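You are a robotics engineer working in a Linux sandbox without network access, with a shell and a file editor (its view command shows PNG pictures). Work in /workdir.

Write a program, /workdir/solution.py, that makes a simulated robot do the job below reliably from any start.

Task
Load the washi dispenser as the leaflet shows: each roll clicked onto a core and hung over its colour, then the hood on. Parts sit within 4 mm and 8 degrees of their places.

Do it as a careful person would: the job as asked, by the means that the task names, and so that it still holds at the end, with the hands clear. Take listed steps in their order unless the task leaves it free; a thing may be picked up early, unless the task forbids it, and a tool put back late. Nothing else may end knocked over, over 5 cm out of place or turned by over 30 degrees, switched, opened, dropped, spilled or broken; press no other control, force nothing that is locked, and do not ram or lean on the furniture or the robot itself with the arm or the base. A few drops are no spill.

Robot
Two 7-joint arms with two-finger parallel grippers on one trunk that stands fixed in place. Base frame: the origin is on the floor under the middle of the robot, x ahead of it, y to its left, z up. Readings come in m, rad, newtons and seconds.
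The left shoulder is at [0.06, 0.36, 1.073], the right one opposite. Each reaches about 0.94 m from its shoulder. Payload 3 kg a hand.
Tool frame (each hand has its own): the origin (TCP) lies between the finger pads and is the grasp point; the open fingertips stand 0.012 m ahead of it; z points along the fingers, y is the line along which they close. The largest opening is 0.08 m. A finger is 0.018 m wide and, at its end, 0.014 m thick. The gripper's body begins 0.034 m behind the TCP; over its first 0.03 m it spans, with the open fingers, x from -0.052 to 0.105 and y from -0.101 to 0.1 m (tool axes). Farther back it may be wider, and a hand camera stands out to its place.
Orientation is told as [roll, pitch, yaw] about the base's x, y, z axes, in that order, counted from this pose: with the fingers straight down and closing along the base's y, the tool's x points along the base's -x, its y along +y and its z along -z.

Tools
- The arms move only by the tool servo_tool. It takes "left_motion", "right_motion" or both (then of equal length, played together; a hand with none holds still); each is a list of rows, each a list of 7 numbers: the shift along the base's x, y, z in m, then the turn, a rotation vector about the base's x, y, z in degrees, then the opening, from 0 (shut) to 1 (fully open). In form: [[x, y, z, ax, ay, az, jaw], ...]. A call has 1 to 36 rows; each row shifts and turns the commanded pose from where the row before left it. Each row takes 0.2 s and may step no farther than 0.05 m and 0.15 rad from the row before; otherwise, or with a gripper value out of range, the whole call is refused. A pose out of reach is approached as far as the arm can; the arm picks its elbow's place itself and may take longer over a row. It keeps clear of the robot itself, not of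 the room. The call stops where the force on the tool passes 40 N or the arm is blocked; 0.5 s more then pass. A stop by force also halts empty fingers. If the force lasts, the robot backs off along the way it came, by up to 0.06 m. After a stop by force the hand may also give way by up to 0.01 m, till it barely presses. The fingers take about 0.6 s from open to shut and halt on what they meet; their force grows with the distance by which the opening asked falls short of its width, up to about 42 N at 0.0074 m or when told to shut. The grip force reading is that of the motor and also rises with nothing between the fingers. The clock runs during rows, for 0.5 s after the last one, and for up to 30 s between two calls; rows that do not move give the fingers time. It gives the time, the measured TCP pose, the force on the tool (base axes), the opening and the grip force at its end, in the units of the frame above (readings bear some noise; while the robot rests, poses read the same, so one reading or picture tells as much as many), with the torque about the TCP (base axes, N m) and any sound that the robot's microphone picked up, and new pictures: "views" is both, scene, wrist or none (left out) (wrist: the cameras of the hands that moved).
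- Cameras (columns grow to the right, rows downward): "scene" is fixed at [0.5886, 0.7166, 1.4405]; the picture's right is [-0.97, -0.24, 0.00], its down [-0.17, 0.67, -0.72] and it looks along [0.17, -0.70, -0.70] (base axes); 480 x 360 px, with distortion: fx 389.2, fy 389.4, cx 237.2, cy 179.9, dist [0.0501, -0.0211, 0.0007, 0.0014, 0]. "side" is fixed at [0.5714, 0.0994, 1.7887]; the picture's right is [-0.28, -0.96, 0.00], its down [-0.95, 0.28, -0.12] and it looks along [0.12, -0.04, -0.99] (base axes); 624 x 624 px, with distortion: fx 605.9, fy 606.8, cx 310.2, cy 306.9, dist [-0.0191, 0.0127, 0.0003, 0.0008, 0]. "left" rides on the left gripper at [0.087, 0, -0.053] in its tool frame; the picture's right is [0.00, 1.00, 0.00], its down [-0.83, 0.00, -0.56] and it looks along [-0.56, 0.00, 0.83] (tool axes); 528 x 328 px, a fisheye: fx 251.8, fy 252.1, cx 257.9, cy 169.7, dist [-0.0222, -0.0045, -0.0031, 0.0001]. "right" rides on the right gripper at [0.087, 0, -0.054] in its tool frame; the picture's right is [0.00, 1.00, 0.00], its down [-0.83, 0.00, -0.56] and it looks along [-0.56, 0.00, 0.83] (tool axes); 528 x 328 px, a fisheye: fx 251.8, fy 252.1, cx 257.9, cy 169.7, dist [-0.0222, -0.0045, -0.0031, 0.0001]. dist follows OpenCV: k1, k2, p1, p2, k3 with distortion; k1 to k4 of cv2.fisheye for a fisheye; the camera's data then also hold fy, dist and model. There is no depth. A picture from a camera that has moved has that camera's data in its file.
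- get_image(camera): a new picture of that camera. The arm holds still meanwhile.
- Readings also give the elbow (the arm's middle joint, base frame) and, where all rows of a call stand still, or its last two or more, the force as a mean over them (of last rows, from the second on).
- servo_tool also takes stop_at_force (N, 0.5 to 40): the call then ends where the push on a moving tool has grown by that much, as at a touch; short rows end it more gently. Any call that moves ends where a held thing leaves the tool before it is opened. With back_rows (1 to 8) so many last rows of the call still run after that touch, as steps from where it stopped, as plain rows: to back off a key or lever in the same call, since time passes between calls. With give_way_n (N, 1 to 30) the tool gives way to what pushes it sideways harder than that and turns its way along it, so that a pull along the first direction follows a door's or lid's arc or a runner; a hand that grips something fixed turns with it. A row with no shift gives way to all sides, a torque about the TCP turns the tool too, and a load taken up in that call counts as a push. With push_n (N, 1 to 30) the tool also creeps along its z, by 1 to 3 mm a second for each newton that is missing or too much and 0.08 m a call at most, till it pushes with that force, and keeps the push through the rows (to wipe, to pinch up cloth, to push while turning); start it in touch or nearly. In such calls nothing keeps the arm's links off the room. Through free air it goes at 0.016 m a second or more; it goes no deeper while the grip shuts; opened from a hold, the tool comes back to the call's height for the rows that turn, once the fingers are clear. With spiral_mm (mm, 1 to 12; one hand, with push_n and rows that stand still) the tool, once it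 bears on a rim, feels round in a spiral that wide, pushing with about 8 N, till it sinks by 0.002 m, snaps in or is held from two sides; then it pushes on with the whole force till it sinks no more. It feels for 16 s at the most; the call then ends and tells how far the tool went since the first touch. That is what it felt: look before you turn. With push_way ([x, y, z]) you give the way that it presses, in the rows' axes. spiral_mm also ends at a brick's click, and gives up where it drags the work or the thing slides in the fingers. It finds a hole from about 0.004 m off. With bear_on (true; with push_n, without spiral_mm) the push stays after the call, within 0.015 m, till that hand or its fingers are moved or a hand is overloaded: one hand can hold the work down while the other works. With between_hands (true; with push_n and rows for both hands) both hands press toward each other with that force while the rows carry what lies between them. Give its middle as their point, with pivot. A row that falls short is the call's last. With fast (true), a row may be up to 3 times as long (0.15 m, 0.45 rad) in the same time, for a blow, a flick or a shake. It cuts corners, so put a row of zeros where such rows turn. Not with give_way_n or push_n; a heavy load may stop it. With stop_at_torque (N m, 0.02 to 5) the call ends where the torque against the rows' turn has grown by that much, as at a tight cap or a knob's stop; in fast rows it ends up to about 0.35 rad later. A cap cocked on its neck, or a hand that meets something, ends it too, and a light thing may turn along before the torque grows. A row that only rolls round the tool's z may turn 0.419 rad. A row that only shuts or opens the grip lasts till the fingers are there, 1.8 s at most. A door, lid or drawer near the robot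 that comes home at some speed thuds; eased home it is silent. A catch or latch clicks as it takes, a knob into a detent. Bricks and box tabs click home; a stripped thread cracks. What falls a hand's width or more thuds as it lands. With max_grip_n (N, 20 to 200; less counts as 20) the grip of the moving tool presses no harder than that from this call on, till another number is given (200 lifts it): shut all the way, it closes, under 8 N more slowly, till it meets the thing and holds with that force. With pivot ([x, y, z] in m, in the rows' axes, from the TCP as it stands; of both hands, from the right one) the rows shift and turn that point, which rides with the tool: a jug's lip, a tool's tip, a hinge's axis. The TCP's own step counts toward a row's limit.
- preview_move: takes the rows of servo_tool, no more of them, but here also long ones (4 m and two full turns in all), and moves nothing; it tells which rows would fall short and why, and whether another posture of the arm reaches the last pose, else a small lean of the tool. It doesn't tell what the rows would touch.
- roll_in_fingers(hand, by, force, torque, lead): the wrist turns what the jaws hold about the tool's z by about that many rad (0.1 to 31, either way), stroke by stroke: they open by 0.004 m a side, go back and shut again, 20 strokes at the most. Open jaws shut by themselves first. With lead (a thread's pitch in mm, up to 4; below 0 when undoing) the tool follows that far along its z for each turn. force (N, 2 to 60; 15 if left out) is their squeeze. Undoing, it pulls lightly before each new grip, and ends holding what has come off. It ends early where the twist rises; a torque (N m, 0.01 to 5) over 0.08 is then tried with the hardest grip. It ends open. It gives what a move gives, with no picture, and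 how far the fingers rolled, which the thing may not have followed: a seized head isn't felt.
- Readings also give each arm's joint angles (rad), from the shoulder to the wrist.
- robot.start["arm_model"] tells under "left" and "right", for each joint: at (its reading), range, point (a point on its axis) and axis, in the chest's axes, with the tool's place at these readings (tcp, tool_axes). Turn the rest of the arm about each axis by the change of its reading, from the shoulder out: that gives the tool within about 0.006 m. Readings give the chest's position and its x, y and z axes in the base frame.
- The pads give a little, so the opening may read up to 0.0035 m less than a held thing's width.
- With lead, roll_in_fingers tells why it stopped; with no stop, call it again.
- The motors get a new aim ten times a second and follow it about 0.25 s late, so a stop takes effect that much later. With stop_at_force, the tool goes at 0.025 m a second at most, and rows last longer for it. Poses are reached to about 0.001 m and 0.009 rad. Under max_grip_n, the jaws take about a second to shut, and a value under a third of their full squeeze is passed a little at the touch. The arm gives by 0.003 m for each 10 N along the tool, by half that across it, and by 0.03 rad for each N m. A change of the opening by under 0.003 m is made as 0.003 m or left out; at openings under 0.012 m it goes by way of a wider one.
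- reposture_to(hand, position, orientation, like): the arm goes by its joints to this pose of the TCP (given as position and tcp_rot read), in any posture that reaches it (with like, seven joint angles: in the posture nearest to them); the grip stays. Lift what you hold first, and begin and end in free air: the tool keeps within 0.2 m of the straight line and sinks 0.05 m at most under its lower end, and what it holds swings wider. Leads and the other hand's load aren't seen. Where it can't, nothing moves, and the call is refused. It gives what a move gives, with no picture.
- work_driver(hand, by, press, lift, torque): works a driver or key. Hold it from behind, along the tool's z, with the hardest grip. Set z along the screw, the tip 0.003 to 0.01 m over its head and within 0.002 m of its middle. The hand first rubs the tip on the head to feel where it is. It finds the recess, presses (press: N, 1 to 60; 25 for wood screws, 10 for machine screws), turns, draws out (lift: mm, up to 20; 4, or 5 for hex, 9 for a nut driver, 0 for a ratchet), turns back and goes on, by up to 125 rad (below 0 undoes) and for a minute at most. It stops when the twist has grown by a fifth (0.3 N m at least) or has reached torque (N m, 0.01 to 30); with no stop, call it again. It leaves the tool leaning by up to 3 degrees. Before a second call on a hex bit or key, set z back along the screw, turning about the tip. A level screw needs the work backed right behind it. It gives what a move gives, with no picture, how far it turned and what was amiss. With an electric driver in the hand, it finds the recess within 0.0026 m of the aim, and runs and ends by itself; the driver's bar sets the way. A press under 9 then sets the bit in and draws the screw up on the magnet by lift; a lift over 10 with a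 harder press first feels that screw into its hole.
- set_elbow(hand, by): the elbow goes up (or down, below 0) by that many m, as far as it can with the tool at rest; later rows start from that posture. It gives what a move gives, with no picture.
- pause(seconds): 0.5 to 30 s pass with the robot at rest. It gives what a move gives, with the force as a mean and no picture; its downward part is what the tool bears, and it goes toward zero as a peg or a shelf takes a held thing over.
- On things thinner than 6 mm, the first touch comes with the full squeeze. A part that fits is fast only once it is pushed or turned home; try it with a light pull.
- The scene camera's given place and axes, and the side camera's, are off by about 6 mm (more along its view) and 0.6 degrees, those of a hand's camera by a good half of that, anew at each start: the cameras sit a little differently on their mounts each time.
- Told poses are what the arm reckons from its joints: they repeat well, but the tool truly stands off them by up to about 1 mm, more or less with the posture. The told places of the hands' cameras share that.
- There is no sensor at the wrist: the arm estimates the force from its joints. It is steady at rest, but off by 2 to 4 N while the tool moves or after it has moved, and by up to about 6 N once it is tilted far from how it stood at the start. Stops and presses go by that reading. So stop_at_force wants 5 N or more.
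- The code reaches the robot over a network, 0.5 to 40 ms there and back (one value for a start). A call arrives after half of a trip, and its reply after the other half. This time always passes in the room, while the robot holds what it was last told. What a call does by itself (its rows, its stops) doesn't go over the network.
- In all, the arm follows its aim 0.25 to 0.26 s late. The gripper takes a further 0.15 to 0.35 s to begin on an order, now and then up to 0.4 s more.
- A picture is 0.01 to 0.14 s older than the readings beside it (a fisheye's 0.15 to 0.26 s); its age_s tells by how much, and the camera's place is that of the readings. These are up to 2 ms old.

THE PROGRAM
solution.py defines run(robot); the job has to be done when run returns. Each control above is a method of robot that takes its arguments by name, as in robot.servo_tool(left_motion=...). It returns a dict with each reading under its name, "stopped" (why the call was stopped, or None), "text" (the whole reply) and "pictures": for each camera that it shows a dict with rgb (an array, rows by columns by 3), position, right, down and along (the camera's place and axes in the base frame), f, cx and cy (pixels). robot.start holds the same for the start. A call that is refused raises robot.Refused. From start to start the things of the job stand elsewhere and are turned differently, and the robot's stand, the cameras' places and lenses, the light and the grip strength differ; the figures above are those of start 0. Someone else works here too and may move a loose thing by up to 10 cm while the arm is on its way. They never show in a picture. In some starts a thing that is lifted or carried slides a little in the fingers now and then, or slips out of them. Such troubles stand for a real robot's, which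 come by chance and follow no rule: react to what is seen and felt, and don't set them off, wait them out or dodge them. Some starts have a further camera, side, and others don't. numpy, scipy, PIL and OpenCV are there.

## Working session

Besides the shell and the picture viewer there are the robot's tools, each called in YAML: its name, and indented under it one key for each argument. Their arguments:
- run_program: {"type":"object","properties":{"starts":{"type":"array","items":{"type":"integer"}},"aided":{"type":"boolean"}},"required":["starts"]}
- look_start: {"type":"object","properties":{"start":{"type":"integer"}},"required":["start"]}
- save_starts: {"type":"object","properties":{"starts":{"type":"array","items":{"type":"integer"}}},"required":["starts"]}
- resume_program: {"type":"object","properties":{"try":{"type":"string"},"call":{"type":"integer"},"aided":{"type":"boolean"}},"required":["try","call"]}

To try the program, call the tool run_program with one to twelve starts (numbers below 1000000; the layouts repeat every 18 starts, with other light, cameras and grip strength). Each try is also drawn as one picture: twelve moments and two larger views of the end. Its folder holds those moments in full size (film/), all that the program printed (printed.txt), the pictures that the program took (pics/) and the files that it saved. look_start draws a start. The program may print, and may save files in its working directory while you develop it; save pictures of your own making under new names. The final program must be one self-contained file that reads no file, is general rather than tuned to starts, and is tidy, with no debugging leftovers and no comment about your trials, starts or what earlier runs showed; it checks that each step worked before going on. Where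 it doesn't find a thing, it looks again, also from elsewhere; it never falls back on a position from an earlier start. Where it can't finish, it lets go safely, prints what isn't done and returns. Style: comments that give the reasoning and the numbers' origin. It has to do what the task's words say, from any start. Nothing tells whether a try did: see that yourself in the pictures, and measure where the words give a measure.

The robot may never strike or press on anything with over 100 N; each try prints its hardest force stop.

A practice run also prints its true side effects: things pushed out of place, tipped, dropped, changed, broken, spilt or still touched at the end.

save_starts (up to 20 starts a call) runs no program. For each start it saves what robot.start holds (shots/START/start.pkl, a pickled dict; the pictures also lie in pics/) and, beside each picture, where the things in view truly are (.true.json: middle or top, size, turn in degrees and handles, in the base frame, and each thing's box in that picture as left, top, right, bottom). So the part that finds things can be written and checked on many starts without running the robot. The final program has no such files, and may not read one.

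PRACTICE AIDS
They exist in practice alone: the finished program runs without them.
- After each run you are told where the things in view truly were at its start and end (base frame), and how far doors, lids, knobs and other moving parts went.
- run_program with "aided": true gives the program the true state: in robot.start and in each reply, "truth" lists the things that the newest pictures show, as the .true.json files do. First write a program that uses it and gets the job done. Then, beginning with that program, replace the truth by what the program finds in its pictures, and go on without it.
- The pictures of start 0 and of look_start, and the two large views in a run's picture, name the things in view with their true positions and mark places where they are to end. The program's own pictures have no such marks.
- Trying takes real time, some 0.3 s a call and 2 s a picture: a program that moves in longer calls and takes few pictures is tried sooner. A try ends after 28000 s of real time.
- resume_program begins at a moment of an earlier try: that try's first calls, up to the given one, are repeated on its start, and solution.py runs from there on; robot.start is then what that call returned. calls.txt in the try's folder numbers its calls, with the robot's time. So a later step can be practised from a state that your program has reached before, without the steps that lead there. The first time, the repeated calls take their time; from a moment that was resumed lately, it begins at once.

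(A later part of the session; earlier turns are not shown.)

```bash
cd /workdir && cat src/d_things.py; cat dev/log.py; cat sum.sh
```

```text
# ---------------------------------------------------------------------------------------------------------------------
# The things: how each looks, what room it takes and how it is held
# ---------------------------------------------------------------------------------------------------------------------
BOARD_PARTS = [Part(box(BOARD_HALF, 0, -BOARD_THICK), "wood", side=-1)]
FLANGE = Part(drum(FLANGE_R, FLANGE_Z, -ROLL_HALF), "white")
CORE_PARTS = [FLANGE, Part(drum(HUB_R, -ROLL_HALF, HUB_TOP), "white")]
KNOB_PARTS = [Part(drum(KNOB_R, *KNOB_Z), "yellow"), Part(drum(STEM_R, HOOD_ROOF, KNOB_Z[0]), "yellow")]


class Thing:
    """Something loose. While it is missing, `pose` is None and `last` tells where to begin looking.

    A search begins with patches of `material` about `radius` in size at each of the `heights` over the floor, the
    likeliest first. `spread` is how far a guess may be off (see fit), `sure` the agreement that settles the matter.
    """
    pose = last = None
    placed = False

    def lose(self, pose=None):
        self.last, self.pose, self.placed = (self.pose if pose is None else pose)[:3, 3], None, False

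    def measure(self, views, blocks):
        """The best sighting within 16 mm of where the thing should be."""
        shifted = scan(self.parts(), views, [self.pose], grid(span(0.016, 0.002), span(0.016, 0.002), (0,)), 2 * MM)
        return best_fit(self.parts(), views, [self.pose, *shifted], self.spread, blocks)


class Dispenser(Thing):
    name = "dispenser"
    material, radius, heights = "wood", PLATE[1], (PLATE[2],)
    spread, sure = (3, 3, 0.3, 0, 0, 2), 0.5

    @staticmethod
    def parts():
        patches = [Part(box((PATCH_HALF, PATCH_HALF), PLINTH[2]) + (PATCH_X, y, 0), colour)
                   for colour, y in zip(COLOURS, BAY_Y)]
        return [Part(box(PLATE, PLATE[2]), "wood", skirt=PLATE[2]), *patches]

    def guesses(self, views, point, thorough):
        poses = [upright(point - PLATE[2] * Z, yaw) for yaw in range(0, 360, 4)]
        return scan(self.parts(), views, poses, grid(span(0.03, 0.005), span(0.04, 0.005), (0,)), 5 * MM)

    @staticmethod
    def uprights(pose):
        return block(pose, UPRIGHT[0], 3 * BAY_PITCH + UPRIGHT[1], UPRIGHT[2])

    def blocks(self):
        return [block(self.pose, *PLATE[:2], PLINTH[2]), self.uprights(self.pose)]


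class Roll(Thing):
    # It may lie, stand, sit on a post, or have fallen on the bays or on the hood.
    radius, heights = 27 * MM, np.array([9, 22, 41, 58, 72]) * MM
    spread, sure = (4, 4, 4, 8, 8, 0), 0.65
    symmetry, turn_cost = 10, 0         # any of the hand's turns will do
    hover = 48 * MM         # held this far over its place, it hides neither a core nor a bay

    def __init__(self, colour):
        self.material, self.name = colour, colour + " roll"
        self.cored = False

    def parts(self, width=np.inf):
        tape = drum(ROLL_R, -ROLL_HALF, ROLL_HALF)
        cards = [drum(CARD_R, side * (ROLL_HALF + 0.01 * MM)) for side in (1, -1)]
        if self.cored:
            pins = [drum(PIN_R, HUB_TOP, PIN_Z), drum(PIN_R, -PIN_Z, FLANGE_Z)]
            return [Part(tape, self.material), FLANGE, *(Part(corners, "white") for corners in [cards[0], *pins])]
        # Without a core the roll goes oval in a grip of that width, along y. The pads make it read 1.5 mm short.
        oval = (1, min(1, (width + 1.5 * MM) / (2 * ROLL_R)), 1)
        return [Part(tape * oval, self.material), *(Part(corners * oval, "white") for corners in cards)]

    def guesses(self, views, point, thorough):
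        tilts = range(0, 181 if self.cored else 91, 18) if thorough or self.cored else (0, 15)
        poses = [upright(point, azimuth, tilt) for tilt in tilts
                 for azimuth in np.linspace(0, 360, 1 + round(15 * np.sin(np.radians(tilt))), endpoint=False)]
        shifts = grid(span(0.015, 0.003), span(0.015, 0.003), span(0.006, 0.006))
        return scan(self.parts(), views, poses, shifts, 2.5 * MM, count=3)

    def measure(self, views, blocks):
        found = super().measure(views, blocks)
        # The flange's side is known from the post, until the roll has once gone missing. Edge-on it doesn't show.
        facing = max(abs(unit(view.camera[:3, 3] - found.pose[:3, 3]) @ found.pose[:3, 2]) for view in views)
        if self.cored and self.last is not None and facing > 0.3:
            flipped = fit(self.parts(), views, found.pose @ spin(X, 180), self.spread, blocks)
            if flipped.evidence > 1.1 * abs(found.evidence):
                return flipped
        return found

    def in_hand(self, view, held):
        """The pads centre a roll and square it up; it can only slide and turn in their plane."""
        parts = self.parts(view.width)
        guess = view.tool @ shift(held[:3, 3] * (1, 0, 1)) @ spin(Y, np.degrees(np.arctan2(held[0, 2], held[2, 2])))
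        if abs(guess[2, 2]) > 0.7 and view.camera[2, 3] < guess[2, 3] - ROLL_HALF:
            # Its underside is in shade and takes on the colour of the ground, so from below it would be mismeasured.
            found = Sighting(guess, 0, 0, 0)
        else:
            shifts = grid(span(0.014, 0.002), (0,), span(0.014, 0.002)) @ view.tool[:3, :3].T
            others = scan(parts, [view], [guess @ spin(Y, turn) for turn in span(24, 4)], shifts, 1.5 * MM, count=4)
            found = best_fit(parts, [view], [guess, *others], self.spread)
        view.cover(apply(found.pose, parts[0].corners))
        return found

    def outline(self):
        pins = [(0, 0, -PIN_Z), (0, 0, PIN_Z)] if self.cored else np.empty((0, 3))
        return np.vstack([drum(ROLL_R, -ROLL_HALF, ROLL_HALF, count=12), pins])

    def blocks(self):
        frame = around(self.pose[:3, 3], self.pose[:3, 2])
        cos, sin = abs(frame[2, 2]), abs(frame[2, 0])
        half_x = ROLL_R * cos + (ROLL_HALF + MM) * sin
        top = (self.outline() @ frame[2, :3]).max()
        return [block(frame, half_x, ROLL_R, top, min(half_x, ROLL_R) * cos)]

    @staticmethod
    def over_ground(scene, frames, points):
        """How high the points are over what the fingertips must not touch, and which way is up."""
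        on_plinth = clearance(points[..., None, :] * (1, 1, 0), scene.dispenser.blocks()[:1]) < 4 * MM
        return points[..., 2] - scene.floor_height(points, margin=4 * MM) - on_plinth * (PLINTH[2] + MM), Z

    @staticmethod
    def nearest_like(target, pose):
        """Of the poses that come to the same as the target, the one least turned from `pose`."""
        return aligned(pose, target[:3, 3], target[:3, 2])


class Hood(Thing):
    name = "hood"
    material, radius, heights = "yellow", 13 * MM, np.array([73, 90, 110, 130, 55, 35]) * MM     # of its knob
    spread, sure = (3, 3, 3, 2, 4, 2), 0.5
    symmetry, turn_cost = 180, 2        # with the jaws along its length, the camera sees both its ends
    hover = 65 * MM         # its rim is then 12 mm over the hung rolls

    @staticmethod
    def parts(width=None):
        # The eye looks through two walls, but through only one where it sees out of the open bottom.
        rim = HOOD_FOOT + 1.2 * MM      # where the rounded edge shows
        return [Part(box(HOOD_HALF, rim, HOOD_ROOF), "glass"), Part(box(HOOD_HALF - HOOD_WALL, rim), "glass", side=-1),
                *KNOB_PARTS]

    @staticmethod
    def knob(views, point):
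        pose, = scan(KNOB_PARTS, views, [shift(point)], grid(*[span(0.012, 0.002)] * 3), 2 * MM)
        return fit(KNOB_PARTS, views, pose, (3, 3, 3, 0, 0, 0))

    def guesses(self, views, point, thorough):
        knob = self.knob(views, point)
        if knob.agreement < 0.3:
            return []
        # It stands, at most with one side off the board; only after a fall can it lean on something or lie.
        guesses = self.turned(views[:2], knob.pose, grid(range(-90, 90, 2), (0,), span(8, 2)), 2.5 * MM)
        if thorough:
            guesses += self.turned(views[:2], knob.pose, grid(range(-90, 90, 6), span(24, 12), span(90, 10)), 6 * MM)
        # Of the true knob's outline 0.7 or more is found; the yellow roll or a picture of a knob matches half at most.
        knobs = [fit(KNOB_PARTS, views, guess, (3, 3, 3, 0, 0, 0)) for guess in guesses]
        return [knob.pose for knob in knobs if knob.agreement > 0.55]

    def turned(self, views, pose, turns, gap):
        """Of these turns (about z, x and y) of the pose, the three that fit the walls best."""
        poses = [pose @ spin(Z, yaw) @ spin(X, nod) @ spin(Y, tilt) for yaw, nod, tilt in turns]
        return scan(self.parts()[:2], views, poses, np.zeros((1, 3)), gap, count=3)

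    def measure(self, views, blocks):
        """The faint edge of a clear wall is easily taken for the board's, so the knob alone gives the place."""
        knob = self.knob(views, self.pose[:3, 3])
        if knob.agreement < 0.3:
            return knob
        guess = shift(knob.pose[:3, 3] - self.pose[:3, 3]) @ self.pose
        others = self.turned(views, guess, grid(span(10, 1), (0,), span(10, 2)), 2 * MM)
        return best_fit(self.parts(), views, [guess, *others], (0.15, 0.15, 0.15, *self.spread[3:]), blocks)

    def in_hand(self, view, held):
        """What lies behind the clear walls has stronger edges than they have, so only three motions are looked for:
        the knob sliding down between the pads or rolling between them, and the hood swinging about them."""
        guess, = scan(KNOB_PARTS, [view], [view.tool @ held], grid((0,), (0,), np.arange(-12, 3) * MM), 1.5 * MM)
        guess = fit(KNOB_PARTS, [view], guess, (0.4, 0.4, 2, 0, 0, 0), reaches=NARROW).pose
        turns = [guess @ spin(held[1, :3], swing) @ spin(Z, yaw) for swing, yaw in grid(span(4, 0.5), span(6, 0.75))]
        others = scan(self.parts(), [view], turns, np.zeros((1, 3)), MM, count=4)
        return best_fit(self.parts(), [view], [guess, *others], (0.6, 0.6, 0.6, 0.4, 0.6, 0.4), reaches=NARROW)

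    @staticmethod
    def outline():
        return grid(span(HOOD_HALF[0], 0.03), span(HOOD_HALF[1], 0.017), (HOOD_FOOT,))

    def blocks(self):
        frame = upright(self.pose[:3, 3], np.degrees(np.arctan2(-self.pose[0, 1], self.pose[1, 1])))
        corners = apply(np.linalg.inv(frame) @ self.pose, box(HOOD_HALF, HOOD_FOOT, HOOD_ROOF))
        low, high = corners.min(axis=0), corners.max(axis=0)
        return [block(frame @ shift((low + high) / 2), *(high - low) / 2),
                block(self.pose, KNOB_R, KNOB_R, KNOB_Z[1], KNOB_R)]

    @staticmethod
    def over_ground(scene, frames, points):
        """Here it is the roof that lies under the fingertips."""
        return apply(np.linalg.inv(frames), points)[..., 2] - HOOD_ROOF, frames[..., :3, 2]

    @staticmethod
    def nearest_like(target, pose):
        return min((target, target @ spin(Z, 180)), key=lambda each: turn_between(each, pose))


class Scene:
    """Where the program believes things to be."""

    def __init__(self):
        self.board = None       # the middle of its top, y toward the cores
        self.posts = []         # the frame that a core has on each post
        self.cores = []         # the frames of the cores that are still free
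        self.dispenser, self.rolls, self.hood = Dispenser(), [Roll(colour) for colour in COLOURS], Hood()
        self.things = [self.dispenser, *self.rolls, self.hood]

    def missing(self):
        return [thing for thing in self.things if thing.pose is None]

    def place(self, thing):
        """Where a roll or the hood is to end. The leaflet shows every flange toward the red end."""
        if thing is self.hood:
            return self.dispenser.pose @ shift((0, 0, PLATE[2] - HOOD_FOOT))
        return self.dispenser.pose @ upright((0, BAY_Y[self.rolls.index(thing)], AXLE_Z), -90, 90)

    def hangs(self, roll):
        """Whether the roll is in its bay, with 1 mm and 2 degrees less than the task allows for what is mismeasured."""
        bay = self.place(roll)
        return distance(roll.pose, bay) < 3 * MM and abs(roll.pose[:3, 2] @ bay[:3, 2]) > np.cos(np.radians(6))

    def update(self, thing, pose):
        thing.pose = pose
        if thing is self.dispenser:
            for carried in self.things:
                if carried.placed:
                    carried.pose = self.place(carried)

    def floor_height(self, points, margin=0.0):
        """The height of the board or the table under the points."""
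        local = (points - self.board[:3, 3]) @ self.board[:3, :2]
        return self.board[2, 3] - BOARD_THICK * np.any(np.abs(local) > np.add(BOARD_HALF, margin), axis=-1)

    def floor(self):
        return [block(self.board, *BOARD_HALF, 0), block(self.board, 2, 2, -BOARD_THICK)]

    def room(self):
        """Fences: the table ends at a wall 0.24 m right of the board, and the leaflet leans back behind the board."""
        fences = [block(self.board @ shift((0, -BOARD_HALF[1] - 0.235 - 1, 0)), 2, 1, 2)]
        for top in np.arange(1, 5) * 0.065:     # four steps up the leaflet, which goes back by half its height
            fences.append(block(self.board @ shift((BOARD_HALF[0] + 0.07 + top / 2 + 0.5, 0, 0)), 0.5, 0.35, top))
        return fences

    def standing(self, *without):
        """What is known to stand on board and table."""
        blocks = [block(post, POST_R, POST_R, POST_TOP - SEAT_Z, POST_R) for post in self.posts]
        for core in self.cores:
            blocks += [block(core, FLANGE_R, FLANGE_R, HUB_TOP, FLANGE_R), block(core, 7 * MM, 7 * MM, PIN_Z)]
        for thing in self.things:
            if thing.pose is not None and thing not in without:
                blocks += thing.blocks()
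        return blocks

    def blocks(self, *without):
        """What the hands must clear. While a thing is missing it may stand anywhere, as tall as the hood when on."""
        if self.missing():
            return [block(self.board, 1, 1, KNOB_Z[1] - HOOD_FOOT + PLATE[2])]
        return self.standing(*without)

    def screens(self, thing):
        """What may hide the thing from the cameras."""
        if thing is self.hood:
            return []       # it is taller than all else, and a wall hidden here and there does no harm
        if thing is self.dispenser and thing.pose is not None:
            return self.standing(thing, self.hood) + [thing.uprights(thing.pose)]
        return self.standing(thing, self.hood)

    def free_spots(self, thing, near, room):
        """(cost, position) of spots on the board with that much room around them; the nearer, the cheaper."""
        spots = apply(self.board, grid(span(0.12, 0.02), span(0.32, 0.02), (0,)))
        gap = clearance(spots[:, None], self.blocks(thing))
        cost = np.linalg.norm(spots[:, :2] - near[:2], axis=1) / 0.1 + shortfall(gap, room + 25 * MM, room)
        return [(each, spot) for each, spot in zip(cost, spots) if np.isfinite(each)]




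# ---- development logging
def _wrap():
    import time, inspect, pickle, builtins, traceback
    out=open('log.txt','a',buffering=1)
    def log(*a): builtins.print(*a,file=out)
    np.set_printoptions(suppress=True,linewidth=200)
    S=dict(n=0,truth={},job=None,time=0,known={})
    def who(k=2): return '<'.join(f.function for f in inspect.stack()[k:k+6] if f.function not in('do','run','<listcomp>','<lambda>','<genexpr>','<module>','w','bring') and not f.function.startswith('_'))[:50]
    def wrap(cls,name,static=False):
        def deco(fn):
            orig=getattr(cls,name)
            def w(*a,**k): return fn(orig,*a,**k)
            setattr(cls,name,staticmethod(w) if static else w)
        return deco
    def note(reply):
        S['time']=reply.get('time',S['time'])
        for t in reply.get('truth') or []:
            if t['name']=='tape core': continue
            S['known'][t['name']]=t
    def tr(thing):
        n={'hood':'dust hood','dispenser':'washi dispenser'}.get(thing.name,thing.name.replace(' roll',' washi roll'))
        return S['truth'].get(n)
    def P(T): return '(%.4f %.4f %.4f t%.0f)'%(*T[:3,3],angle(T[:3,2],Z))
    def vs(thing,pose):
        t=tr(thing)
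        if not t or pose is None: return ''
        c=apply(pose,np.array([[0,0,{'hood':-0.033,'dispenser':0.023}.get(thing.name,0)]]))[0]
        y='' if 'roll' in thing.name else ' dyaw %.1f'%((np.degrees(np.arctan2(-pose[0,1],pose[1,1]))-t['yaw'])%180-90)
        e=(c-t['centre'])*1000
        return 'err %s tilt %s%s%s'%(e.round(1),t['tilt'],y,' !!!' if np.abs(e).max()>3 else '')
    @wrap(Arm,'play')
    def _a(orig,self,poses,**k):
        aim=poses[-1]; q0=self.q; r=orig(self,poses,**k)
        if r and len(poses)>4 and S['job'] and S['job'].scene.board is not None:
            pq=self.chain.follow(q0,poses[::2] if len(poses)%2 else poses[1::2])[0][-1]; dev=np.abs(pq-self.q).max(); job=S['job']
            m,rad=self.chain.spheres(self.q[None]); room=(clearance(m[:,:7,None],job.scene.room())-rad[:7]).min()
            if dev>0.35 or room<0.01: log('   !! posture',self.side,who(3),'dev %.2f room %.3f'%(dev,room),pq.round(2),self.q.round(2))
        x=[l for l in self.text.split('\n') if l and not l.startswith(('left','right','chest','time','stops so far','hardest'))]
        err=(self.pose-aim)[:3,3]*1000
        if x or k or np.abs(err).max()>2 or (len(poses)==1 and self.opening==0): log('      play',self.side,len(poses),*k.values(),'aim',aim[:3,3].round(4),'err',err.round(1),'F',S['F'],'w',self.width,[l[:90] for l in x if 'hardest' not in l] or '', '!!!' if 'leant' in self.text else '')
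        return r
    @wrap(Arm,'read')
    def _b(orig,self,reply): orig(self,reply); note(reply); S['F']=reply[self.side+'_ft_force']
    @wrap(Arm,'reposture')
    def _c(orig,self,goal,like):
        robot=self.robot; S['why']=None
        class R:
            Refused=robot.Refused
            def reposture_to(_,**k):
                try: return robot.reposture_to(**k)
                except robot.Refused as e: S['why']=str(e); raise
        self.robot=R(); q=self.q; r=orig(self,goal,like); self.robot=robot
        if not r: log('   !! reposture',self.side,goal[:3,3].round(3),self.stopped,S['why'],q.round(2),like.round(2))
        return r
    @wrap(Planner,'plan')
    def _d(orig,self,thing,leans,targets,then=None):
        t=time.process_time(); p=orig(self,thing,leans,targets,then)
        f=lambda T:'(%.3f %.3f %.3f yaw %.0f th %.0f sl %.0f)'%(*T[:3,3],np.degrees(np.arctan2(-T[0,1],T[1,1])),np.degrees(np.arcsin(T[2,0])),np.degrees(np.arcsin(T[2,1])))
        if p is not None or not who().startswith('toward_bay') or abs(thing.pose[2,2])<0.9: log('PLAN t=%.0f'%S['time'],who(),thing.name,'%.1fs'%(time.process_time()-t),'none' if p is None else f'{[k for k,v in globals().items() if v is leans][0]} {p.arm.side} cost {p.cost:.1f} {f(p.take)} -> {f(p.put)} h {p.height:.3f}')
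        return p
    @wrap(Eyes,'view')
    def _e(orig,self,arm):
        class R:
            def get_image(_,camera): S['o']=robot.get_image(camera=camera); return S['o']
        robot=self.robot; self.robot=R(); v=orig(self,arm); self.robot=robot; S['n']+=1; o=S['o']; note(o)
        S['truth']={t['name']:t for t in o.get('truth') or []}; S['cores']=[t for t in o.get('truth') or [] if t['name']=='tape core']
        log('  view',S['n'],who(),arm.side,arm.pose[:3,3].round(3))
        sc=self.scene
        pickle.dump(dict(pic=o['pictures'][arm.side],cam=arm.side,tool=arm.pose,width=arm.width,truth=o.get('truth'),tag=who(),mount=arm.mount,gains=arm.gains,
            board=sc.board,cores=sc.cores,posts=sc.posts,things={t.name:dict(vars(t)) for t in sc.things}),open(f"v{S['n']:03d}.pkl",'wb'))
        return v
    FITS=[]
    g=globals(); fit0=g['fit']
    def fit1(*a,**k):
        f=fit0(*a,**k); FITS.append(f); return f
    g['fit']=fit1
    def best(): 
        f=max(FITS,key=lambda f:f.evidence); return 'ag %.2f sight %.2f'%(f.agreement,f.sight)
    @wrap(Eyes,'confirm')
    def _f(orig,self,thing,views):
        FITS.clear(); old=thing.pose; r=orig(self,thing,views)
        log('    confirm',thing.name,r or '!!! LOST',best(),*([P(thing.pose),'moved %.1f mm %.1f deg'%(distance(old,thing.pose)*1000,angle(old[:3,2],thing.pose[:3,2])),vs(thing,thing.pose)] if r else [P(old),tr(thing) and (tr(thing)['centre'],tr(thing)['tilt'])]))
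        return r
    @wrap(Eyes,'search')
    def _g(orig,self,thing,views,thorough):
        t=time.process_time(); f=orig(self,thing,views,thorough)
        log('    search',thing.name,'%.1fs'%(time.process_time()-t),f and '%s ag %.2f sight %.2f ev %.0f %s'%(P(f.pose),f.agreement,f.sight,f.evidence,vs(thing,f.pose) if thorough else ''), tr(thing) and thorough and (tr(thing)['centre'],tr(thing)['tilt']) or '')
        return f
    @wrap(Eyes,'review')
    def _h(orig,self,view,but):
        orig(self,view,but)
        for t in self.scene.missing(): log('    !!! review lost',t.name,t.last.round(4),tr(t) and tr(t)['centre'])
    @wrap(Eyes,'calibrate')
    def _i(orig,self,edges,overview):
        r=orig(self,edges,overview); log('    calibrate',len(edges),r or '!!! FAILED',vs(self.scene.dispenser,self.scene.dispenser.pose)); return r
    @wrap(Eyes,'find_cores')
    def _j(orig,self,views):
        r=orig(self,views); log('    cores',len(r),'' if len(r)==6 else '!!!'); return r
    @wrap(Eyes,'core',True)
    def _k(orig,views,guess):
        r=orig(views,guess)
        if len(views)==1: log('    core','!!! none' if r is None else ((r-guess)[:3,3]*1000).round(1),'ag %.2f sight %.2f'%(FITS[-1].agreement,FITS[-1].sight))
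        return r
    for cls in(Roll,Hood):
        @wrap(cls,'in_hand')
        def _l(orig,self,view,held):
            f=orig(self,view,held); G=view.tool@held
            log('    in_hand',self.name,'ag %.2f'%f.agreement,'slid',((f.pose-G)[:3,3]*1000).round(1),'turned %.1f'%(turn_between(G,f.pose) if self.name=='hood' else angle(G[:3,2],f.pose[:3,2])),vs(self,f.pose)); return f
    @wrap(Hood,'knob',True)
    def _m(orig,views,point):
        f=orig(views,point)
        if who().startswith('cover'): log('    knob',((f.pose[:3,3]-point)*1000).round(1),'ag %.2f'%f.agreement)
        return f
    @wrap(Job,'lower')
    def _n(orig,self,plan,put,near):
        h=orig(self,plan,put,near); log('    lower %.1f'%(h*1000),'!!!' if h>0.0025 else ''); return h
    @wrap(Job,'pick')
    def _o(orig,self,thing,plan,views):
        r=orig(self,thing,plan,views)
        if not r: log('    !! pick failed',thing.name)
        return r
    @wrap(Job,'bring')
    def _p(orig,self,thing,plan,*a,**k):
        r=orig(self,thing,plan,*a,**k)
        if not r and thing.pose is None: log('    !!! missing after bring',thing.name)
        return r
    @wrap(Job,'check_hung')
    def _q(orig,self,rolls,views):
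        orig(self,rolls,views)
        for r in rolls:
            if r.pose is not None and self.scene.dispenser.pose is not None:
                b=self.scene.place(r); log('    hung',r.name,r.placed or '!!! NOT',((r.pose-b)[:3,3]@self.scene.dispenser.pose[:3,:3]*1000).round(1),'%.1f'%angle(r.pose[:3,2],b[:3,2]))
    @wrap(Job,'do')
    def _r(orig,self):
        t=time.process_time(); S['job']=self
        try: orig(self); log('DONE t=%.0f cpu %.0f views %d'%(S['time'],time.process_time()-t,S['n']))
        except BaseException: log('!!! ENDED',traceback.format_exc()); raise
_wrap()
#!/bin/bash
# summary of the runs with that number
for d in $(ls -dv /workdir/runs/$1_*); do echo "== $(basename $d) $(tail -1 $d/log.txt | cut -c1-100) | replans $(grep -c 'pick failed' $d/log.txt) refusals $(grep -c '!! reposture' $d/log.txt) | $(grep knob $d/log.txt | tr -s ' \n' ' ')"; grep -n -E '!!!|left the tool' $d/log.txt | cut -c1-${2:-170} | head -${3:-12}; done
```

```bash
cd /workdir && cat src/e_plan.py
```

```text
# ---------------------------------------------------------------------------------------------------------------------
# Choosing grips and ways
# ---------------------------------------------------------------------------------------------------------------------
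TURNS = np.arange(-180, 180, 10)        # the hand's turn about the axis of what it takes
HOVER = 55 * MM                         # from this far over a grip the camera has the thing in its middle
# A resting hand stays high and near its shoulder, so that the other arm can reach across under it.
PARKED = {"left": shift((0.30, 0.36, 1.30)) @ DOWN, "right": shift((0.30, -0.36, 1.30)) @ DOWN}


@dataclass
class Hold:
    """A kind of grip. The hand may turn about the thing's axis, and lean from it about the tool's `hinge` axis."""
    leans: dict                     # each angle allowed, with its cost
    width: float = 2 * ROLL_R       # of what is between the pads
    opening: float = 64 * MM        # on the way in and out: 10 mm to spare on either side
    # How far short of the thing's origin the TCP may stay. Gripped much farther out, a roll squirts from the pads.
    back: tuple = (3 * MM, 15 * MM)
    hinge: tuple = (0, 1, 0)


def finger_points(opening):
    """Points on both fingers in the tool frame: 18 mm wide, 14 mm thick at the tip and thicker toward the hand."""
    x, side, outer, z = grid((-9, 0, 9), (-1, 1), (0, 1), (12, 0, -12, -24)).T
    return np.stack([x * MM, side * (opening / 2 + outer * (17 - z / 4) * MM), z * MM], axis=1)


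def hand_points():
    """Points on the rest of the hand in the tool frame: its body, the box on its back, the camera and the wrist."""
    across = np.linspace(-104, 104, 15)
    camera = [(x, y, z) for x, z in ((94, -49), (111, -71), (92, -84), (75, -61), (55, -78)) for y in (-15, 0, 15)]
    return np.vstack([grid((-20, 0, 20), across, (-35,)), grid((-28, 28), across[::2], (-70,)),
                      grid((-30, -52), (-20, 0, 20), (-45, -81)), camera, drum(45, -108, count=12)]) * MM


HAND = hand_points()


def shortfall(value, good, least):
    """A cost that is 0 from `good` on, 1 at `least` and endless below that."""
    return np.where(value < least, np.inf, (np.maximum(good - value, 0) / (good - least)) ** 2)


@dataclass
class Plan:
    """How one arm takes a thing and where it sets it down."""
    arm: Arm
    hold: Hold
    cost: float
    grip: np.ndarray        # the tool in the thing's frame
    target: np.ndarray      # where the thing goes
    take: np.ndarray        # the tool as it takes the thing ...
    put: np.ndarray         # ... and as it lets go
    q: np.ndarray           # the posture for `take`
    height: float = 0.0     # of the tool while it carries

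    def stops(self):
        """The corners of the way from taking to letting go."""
        return [raised(pose, self.height - pose[2, 3]) for pose in (self.take, self.put)] + [self.put]


class Planner:
    """Rates grips by the room that hand and arm have, and by how far the joints are from their limits."""

    def __init__(self, arms, scene):
        self.arms, self.scene = arms, scene
        # One arm works at a time, so each has to clear the other only where that one is parked.
        self.parked = {arm: arm.chain.solve(PARKED[arm.side][None])[0][0] for arm in arms}
        self.failed = {arm: [] for arm in arms}     # tool poses where something went wrong, so that others are tried

    def other(self, arm):
        return self.arms[1 - self.arms.index(arm)]

    def arm_clearance(self, arm, q):
        middles, radii = arm.chain.spheres(q)
        other = self.other(arm)
        others, other_radii = other.chain.spheres(self.parked[other][None])
        between = np.linalg.norm(middles[:, :, None] - others[0], axis=3) - radii[:, None] - other_radii
        # The hand's own points are finer than its balls, so only the arm above it is held against the room.
        # The balls have 20 mm or more to spare, which is given up near things whose place is known so much better.
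        room = clearance(middles[:, :7, None], self.scene.room())
        things = clearance(middles[:, :7, None], self.scene.blocks() + self.scene.floor()) + 20 * MM
        return np.minimum(between.min(axis=(1, 2)), (np.minimum(room, things) - radii[:7]).min(axis=1))

    def hand_clearance(self, tools, opening):
        points = apply(tools, np.vstack([HAND, finger_points(opening)]))
        return clearance(points, self.scene.blocks() + self.scene.floor() + self.scene.room())

    def backed_off(self, tools, thing, frames, hold):
        """The tool poses drawn back along the fingers until the tips are 2.5 mm over whatever lies under them."""
        tips = finger_points(hold.opening)
        tips = apply(tools, tips[tips[:, 2] > 10 * MM])
        heights, up = thing.over_ground(self.scene, frames, tips)
        tools = np.array(tools)
        along = tools[..., :3, 2]
        back = (2.5 * MM - heights.min(axis=-1)) / np.maximum(-np.sum(along * up, axis=-1), 0.3)
        tools[..., :3, 3] -= along * np.maximum(back, hold.back[0])[..., None]
        return tools

    def rate(self, arm, thing, frames, hold):
        """Cost, posture and tool pose (frames x leans x turns) of every way to hold `thing` at each of the frames."""
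        grips = np.array([[spin(Z, turn) @ spin(hold.hinge, lean) @ DOWN for turn in TURNS] for lean in hold.leans])
        frames = np.asarray(frames)[:, None, None]
        tools = self.backed_off(frames @ grips, thing, frames, hold)
        # Past 56 degrees from straight down the hand meets the board; the jaws stay about level so both tips clear.
        slant = np.abs(90 - angle(tools[..., :3, 1], Z))
        cost = np.where((angle(tools[..., :3, 2], -Z) < 56) & (slant < 21), 0.06 * slant, np.inf)
        cost += np.array(list(hold.leans.values()))[:, None]
        back = distance(tools, frames)
        cost += np.where(back < hold.back[1], 0.1 * (back ** 2 - hold.back[0] ** 2) / (4 * MM) ** 2, np.inf)
        cost += thing.turn_cost * np.sin(np.radians(TURNS)) ** 2
        # Once may be chance; a grip like one that has failed three times is given up.
        failures = sum((distance(tools, failed) < 15 * MM) & (turn_between(tools, failed) < 18)
                       for failed in self.failed[arm])
        cost += np.where(failures < 3, 3 * failures, np.inf)

        live = np.isfinite(cost)
        hand, fingers = apply(tools[live], HAND), apply(tools[live], finger_points(hold.opening))
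        blocks = self.scene.blocks(thing)
        gap = np.minimum(clearance(fingers, blocks), clearance(hand, blocks + self.scene.floor()))
        cost[live] += 5 * shortfall(gap, 14 * MM, 2.5 * MM)
        cost[live] += 3 * shortfall(clearance(np.hstack([hand, fingers]), self.scene.room()), 50 * MM, 0)

        live = np.isfinite(cost)
        q = np.zeros(cost.shape + (7,))
        if live.any():
            q[live], margin = arm.chain.solve(tools[live])
            cost[live] += 3 * shortfall(margin, 0.35, 0.06) + 3 * shortfall(self.arm_clearance(arm, q[live]), 0.04, 0)
            cost += 0.1 * (q[..., 6] + 0.5) ** 2        # of equal grips, the one that leaves the wrist mid-range
        return cost, q, tools

    def ease(self, thing, frames, hold, arms=None):
        """For each frame, the cost of the best way to hold the thing there."""
        return np.min([self.rate(arm, thing, frames, hold)[0].min(axis=(1, 2)) for arm in arms or self.arms], axis=0)

    def plan(self, thing, hold, targets, then=None):
        """The best way to bring the thing to one of the targets, given as (cost, frame), or None.

        `then` gives the cost of the next step for some frames.
        """
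        targets = sorted(targets, key=lambda target: target[0])
        takes = {arm: self.rate(arm, thing, [thing.pose], hold) for arm in self.arms}
        # A round thing can be set down at any turn about its axis; the hood only one way round or the other.
        mismatch = np.where((TURNS[:, None] - TURNS) % thing.symmetry == 0, 0, np.inf)
        cheapest = min(cost.min() for cost, _, _ in takes.values())
        best = None
        for first in range(0, len(targets), 12):
            prior, frames = map(np.array, zip(*targets[first:first + 12]))
            if np.isinf(cheapest) or best and best.cost < cheapest + prior[0] + 2:
                break
            prior = prior + (then(frames) if then else 0)
            for arm, (take_cost, take_q, take) in takes.items():
                usable = np.isfinite(take_cost[0]).any(axis=1)
                if not usable.any():
                    continue
                take_cost, take_q, take = take_cost[0, usable], take_q[0, usable], take[0, usable]
                same = replace(hold, leans={lean: 0 for lean in np.array(list(hold.leans))[usable]})
                put_cost, put_q, put = self.rate(arm, thing, frames, same)
                effort = np.linalg.norm(take_q[None, :, :, None] - put_q[:, :, None], axis=-1)
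                cost = prior[:, None, None, None] + take_cost[..., None] + put_cost[:, :, None] + mismatch
                cost += 0.3 * effort
                for f, lean, a, b in zip(*np.unravel_index(np.argsort(cost, axis=None)[:25], cost.shape)):
                    if cost[f, lean, a, b] >= (best.cost if best else np.inf):
                        break
                    grip = np.linalg.inv(thing.pose) @ take[lean, a]
                    plan = Plan(arm, hold, cost[f, lean, a, b], grip, frames[f], take[lean, a],
                                frames[f] @ spin(Z, TURNS[b] - TURNS[a]) @ grip, take_q[lean, a])
                    if self.set_height(plan, thing):
                        best = plan
        return best

    def set_height(self, plan, thing):
        """Finds the lowest height at which the thing can be carried, since a slip from low down does least harm."""
        if turn_between(plan.take, plan.put) > 165:
            return False        # near a half turn, a small correction would send the wrist round the other way
        points = np.vstack([HAND, finger_points(plan.hold.opening), apply(np.linalg.inv(plan.grip), thing.outline())])
        lowest = max(plan.take[2, 3] + 25 * MM, plan.put[2, 3] + thing.hover)
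        for plan.height in lowest + np.arange(0, 0.13, 0.01):
            stops = plan.stops()
            across = apply(way(stops[0], stops[1:2], step=15 * MM), points)
            if clearance(across, self.scene.blocks(thing) + self.scene.floor()).min() > 10 * MM:
                return (clearance(across, self.scene.room()).min() > 0
                        and self.can_follow(plan.arm, plan.q, way(plan.take, stops, step=0.08), 0.04))
        return False

    def can_follow(self, arm, q, path, least_margin):
        postures, margin = arm.chain.follow(q, path)
        return margin > least_margin and self.arm_clearance(arm, postures).min() > 0

    def free_way(self, arm, goal, q_goal, onward=()):
        """Stops on which the empty hand gets to the goal by plain rows and can go on from there, or None."""
        points = np.vstack([HAND, finger_points(arm.opening)])
        lowest = max(arm.aim[2, 3], goal[2, 3])
        for height in lowest + np.arange(0, 0.13, 0.02):
            stops = [raised(pose, height - pose[2, 3]) for pose in (arm.aim, goal)] + [goal]
            across = apply(way(stops[0], stops[1:2], step=20 * MM), points)
            if clearance(across, self.scene.blocks() + self.scene.floor()).min() > 15 * MM:
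                path = way(arm.aim, stops, step=0.08)
                postures, _ = arm.chain.follow(arm.q, path)
                # Plain rows let the elbow wander; half a radian off the planned posture is where it is put right.
                if (np.abs(postures[-1] - q_goal).max() < 0.5 and clearance(across, self.scene.room()).min() > 0
                        and self.can_follow(arm, arm.q, np.concatenate([path, way(goal, onward, step=0.08)]), 0.1)):
                    return stops
                return None
        return None

    def viewpoint(self, arm, point, yaw, lean, reach):
        """A tool pose and posture whose camera looks at the point from `reach` away, or from as near as can be."""
        tool = spin(Z, yaw) @ spin(Y, lean) @ DOWN
        camera = tool @ arm.mount
        tool = shift(point - reach * camera[:3, 2] - camera[:3, 3]) @ tool
        shifts = grid(np.arange(-0.24, 0.121, 0.03), np.arange(-0.15, 0.151, 0.05), (0, 0.03, 0.06))
        tools = np.array([shift(each) @ tool for each in shifts])
        q, margin = arm.chain.solve(tools)
        gap = self.hand_clearance(tools, FULL_OPENING)
        cost = (np.linalg.norm(shifts, axis=1) / 0.05 + shortfall(margin, 0.3, 0.1) + shortfall(gap, 0.03, 0.018)
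                + shortfall(self.arm_clearance(arm, q), 0.04, 0.01))
        best = np.argmin(cost)
        return cost[best], tools[best], q[best]
```

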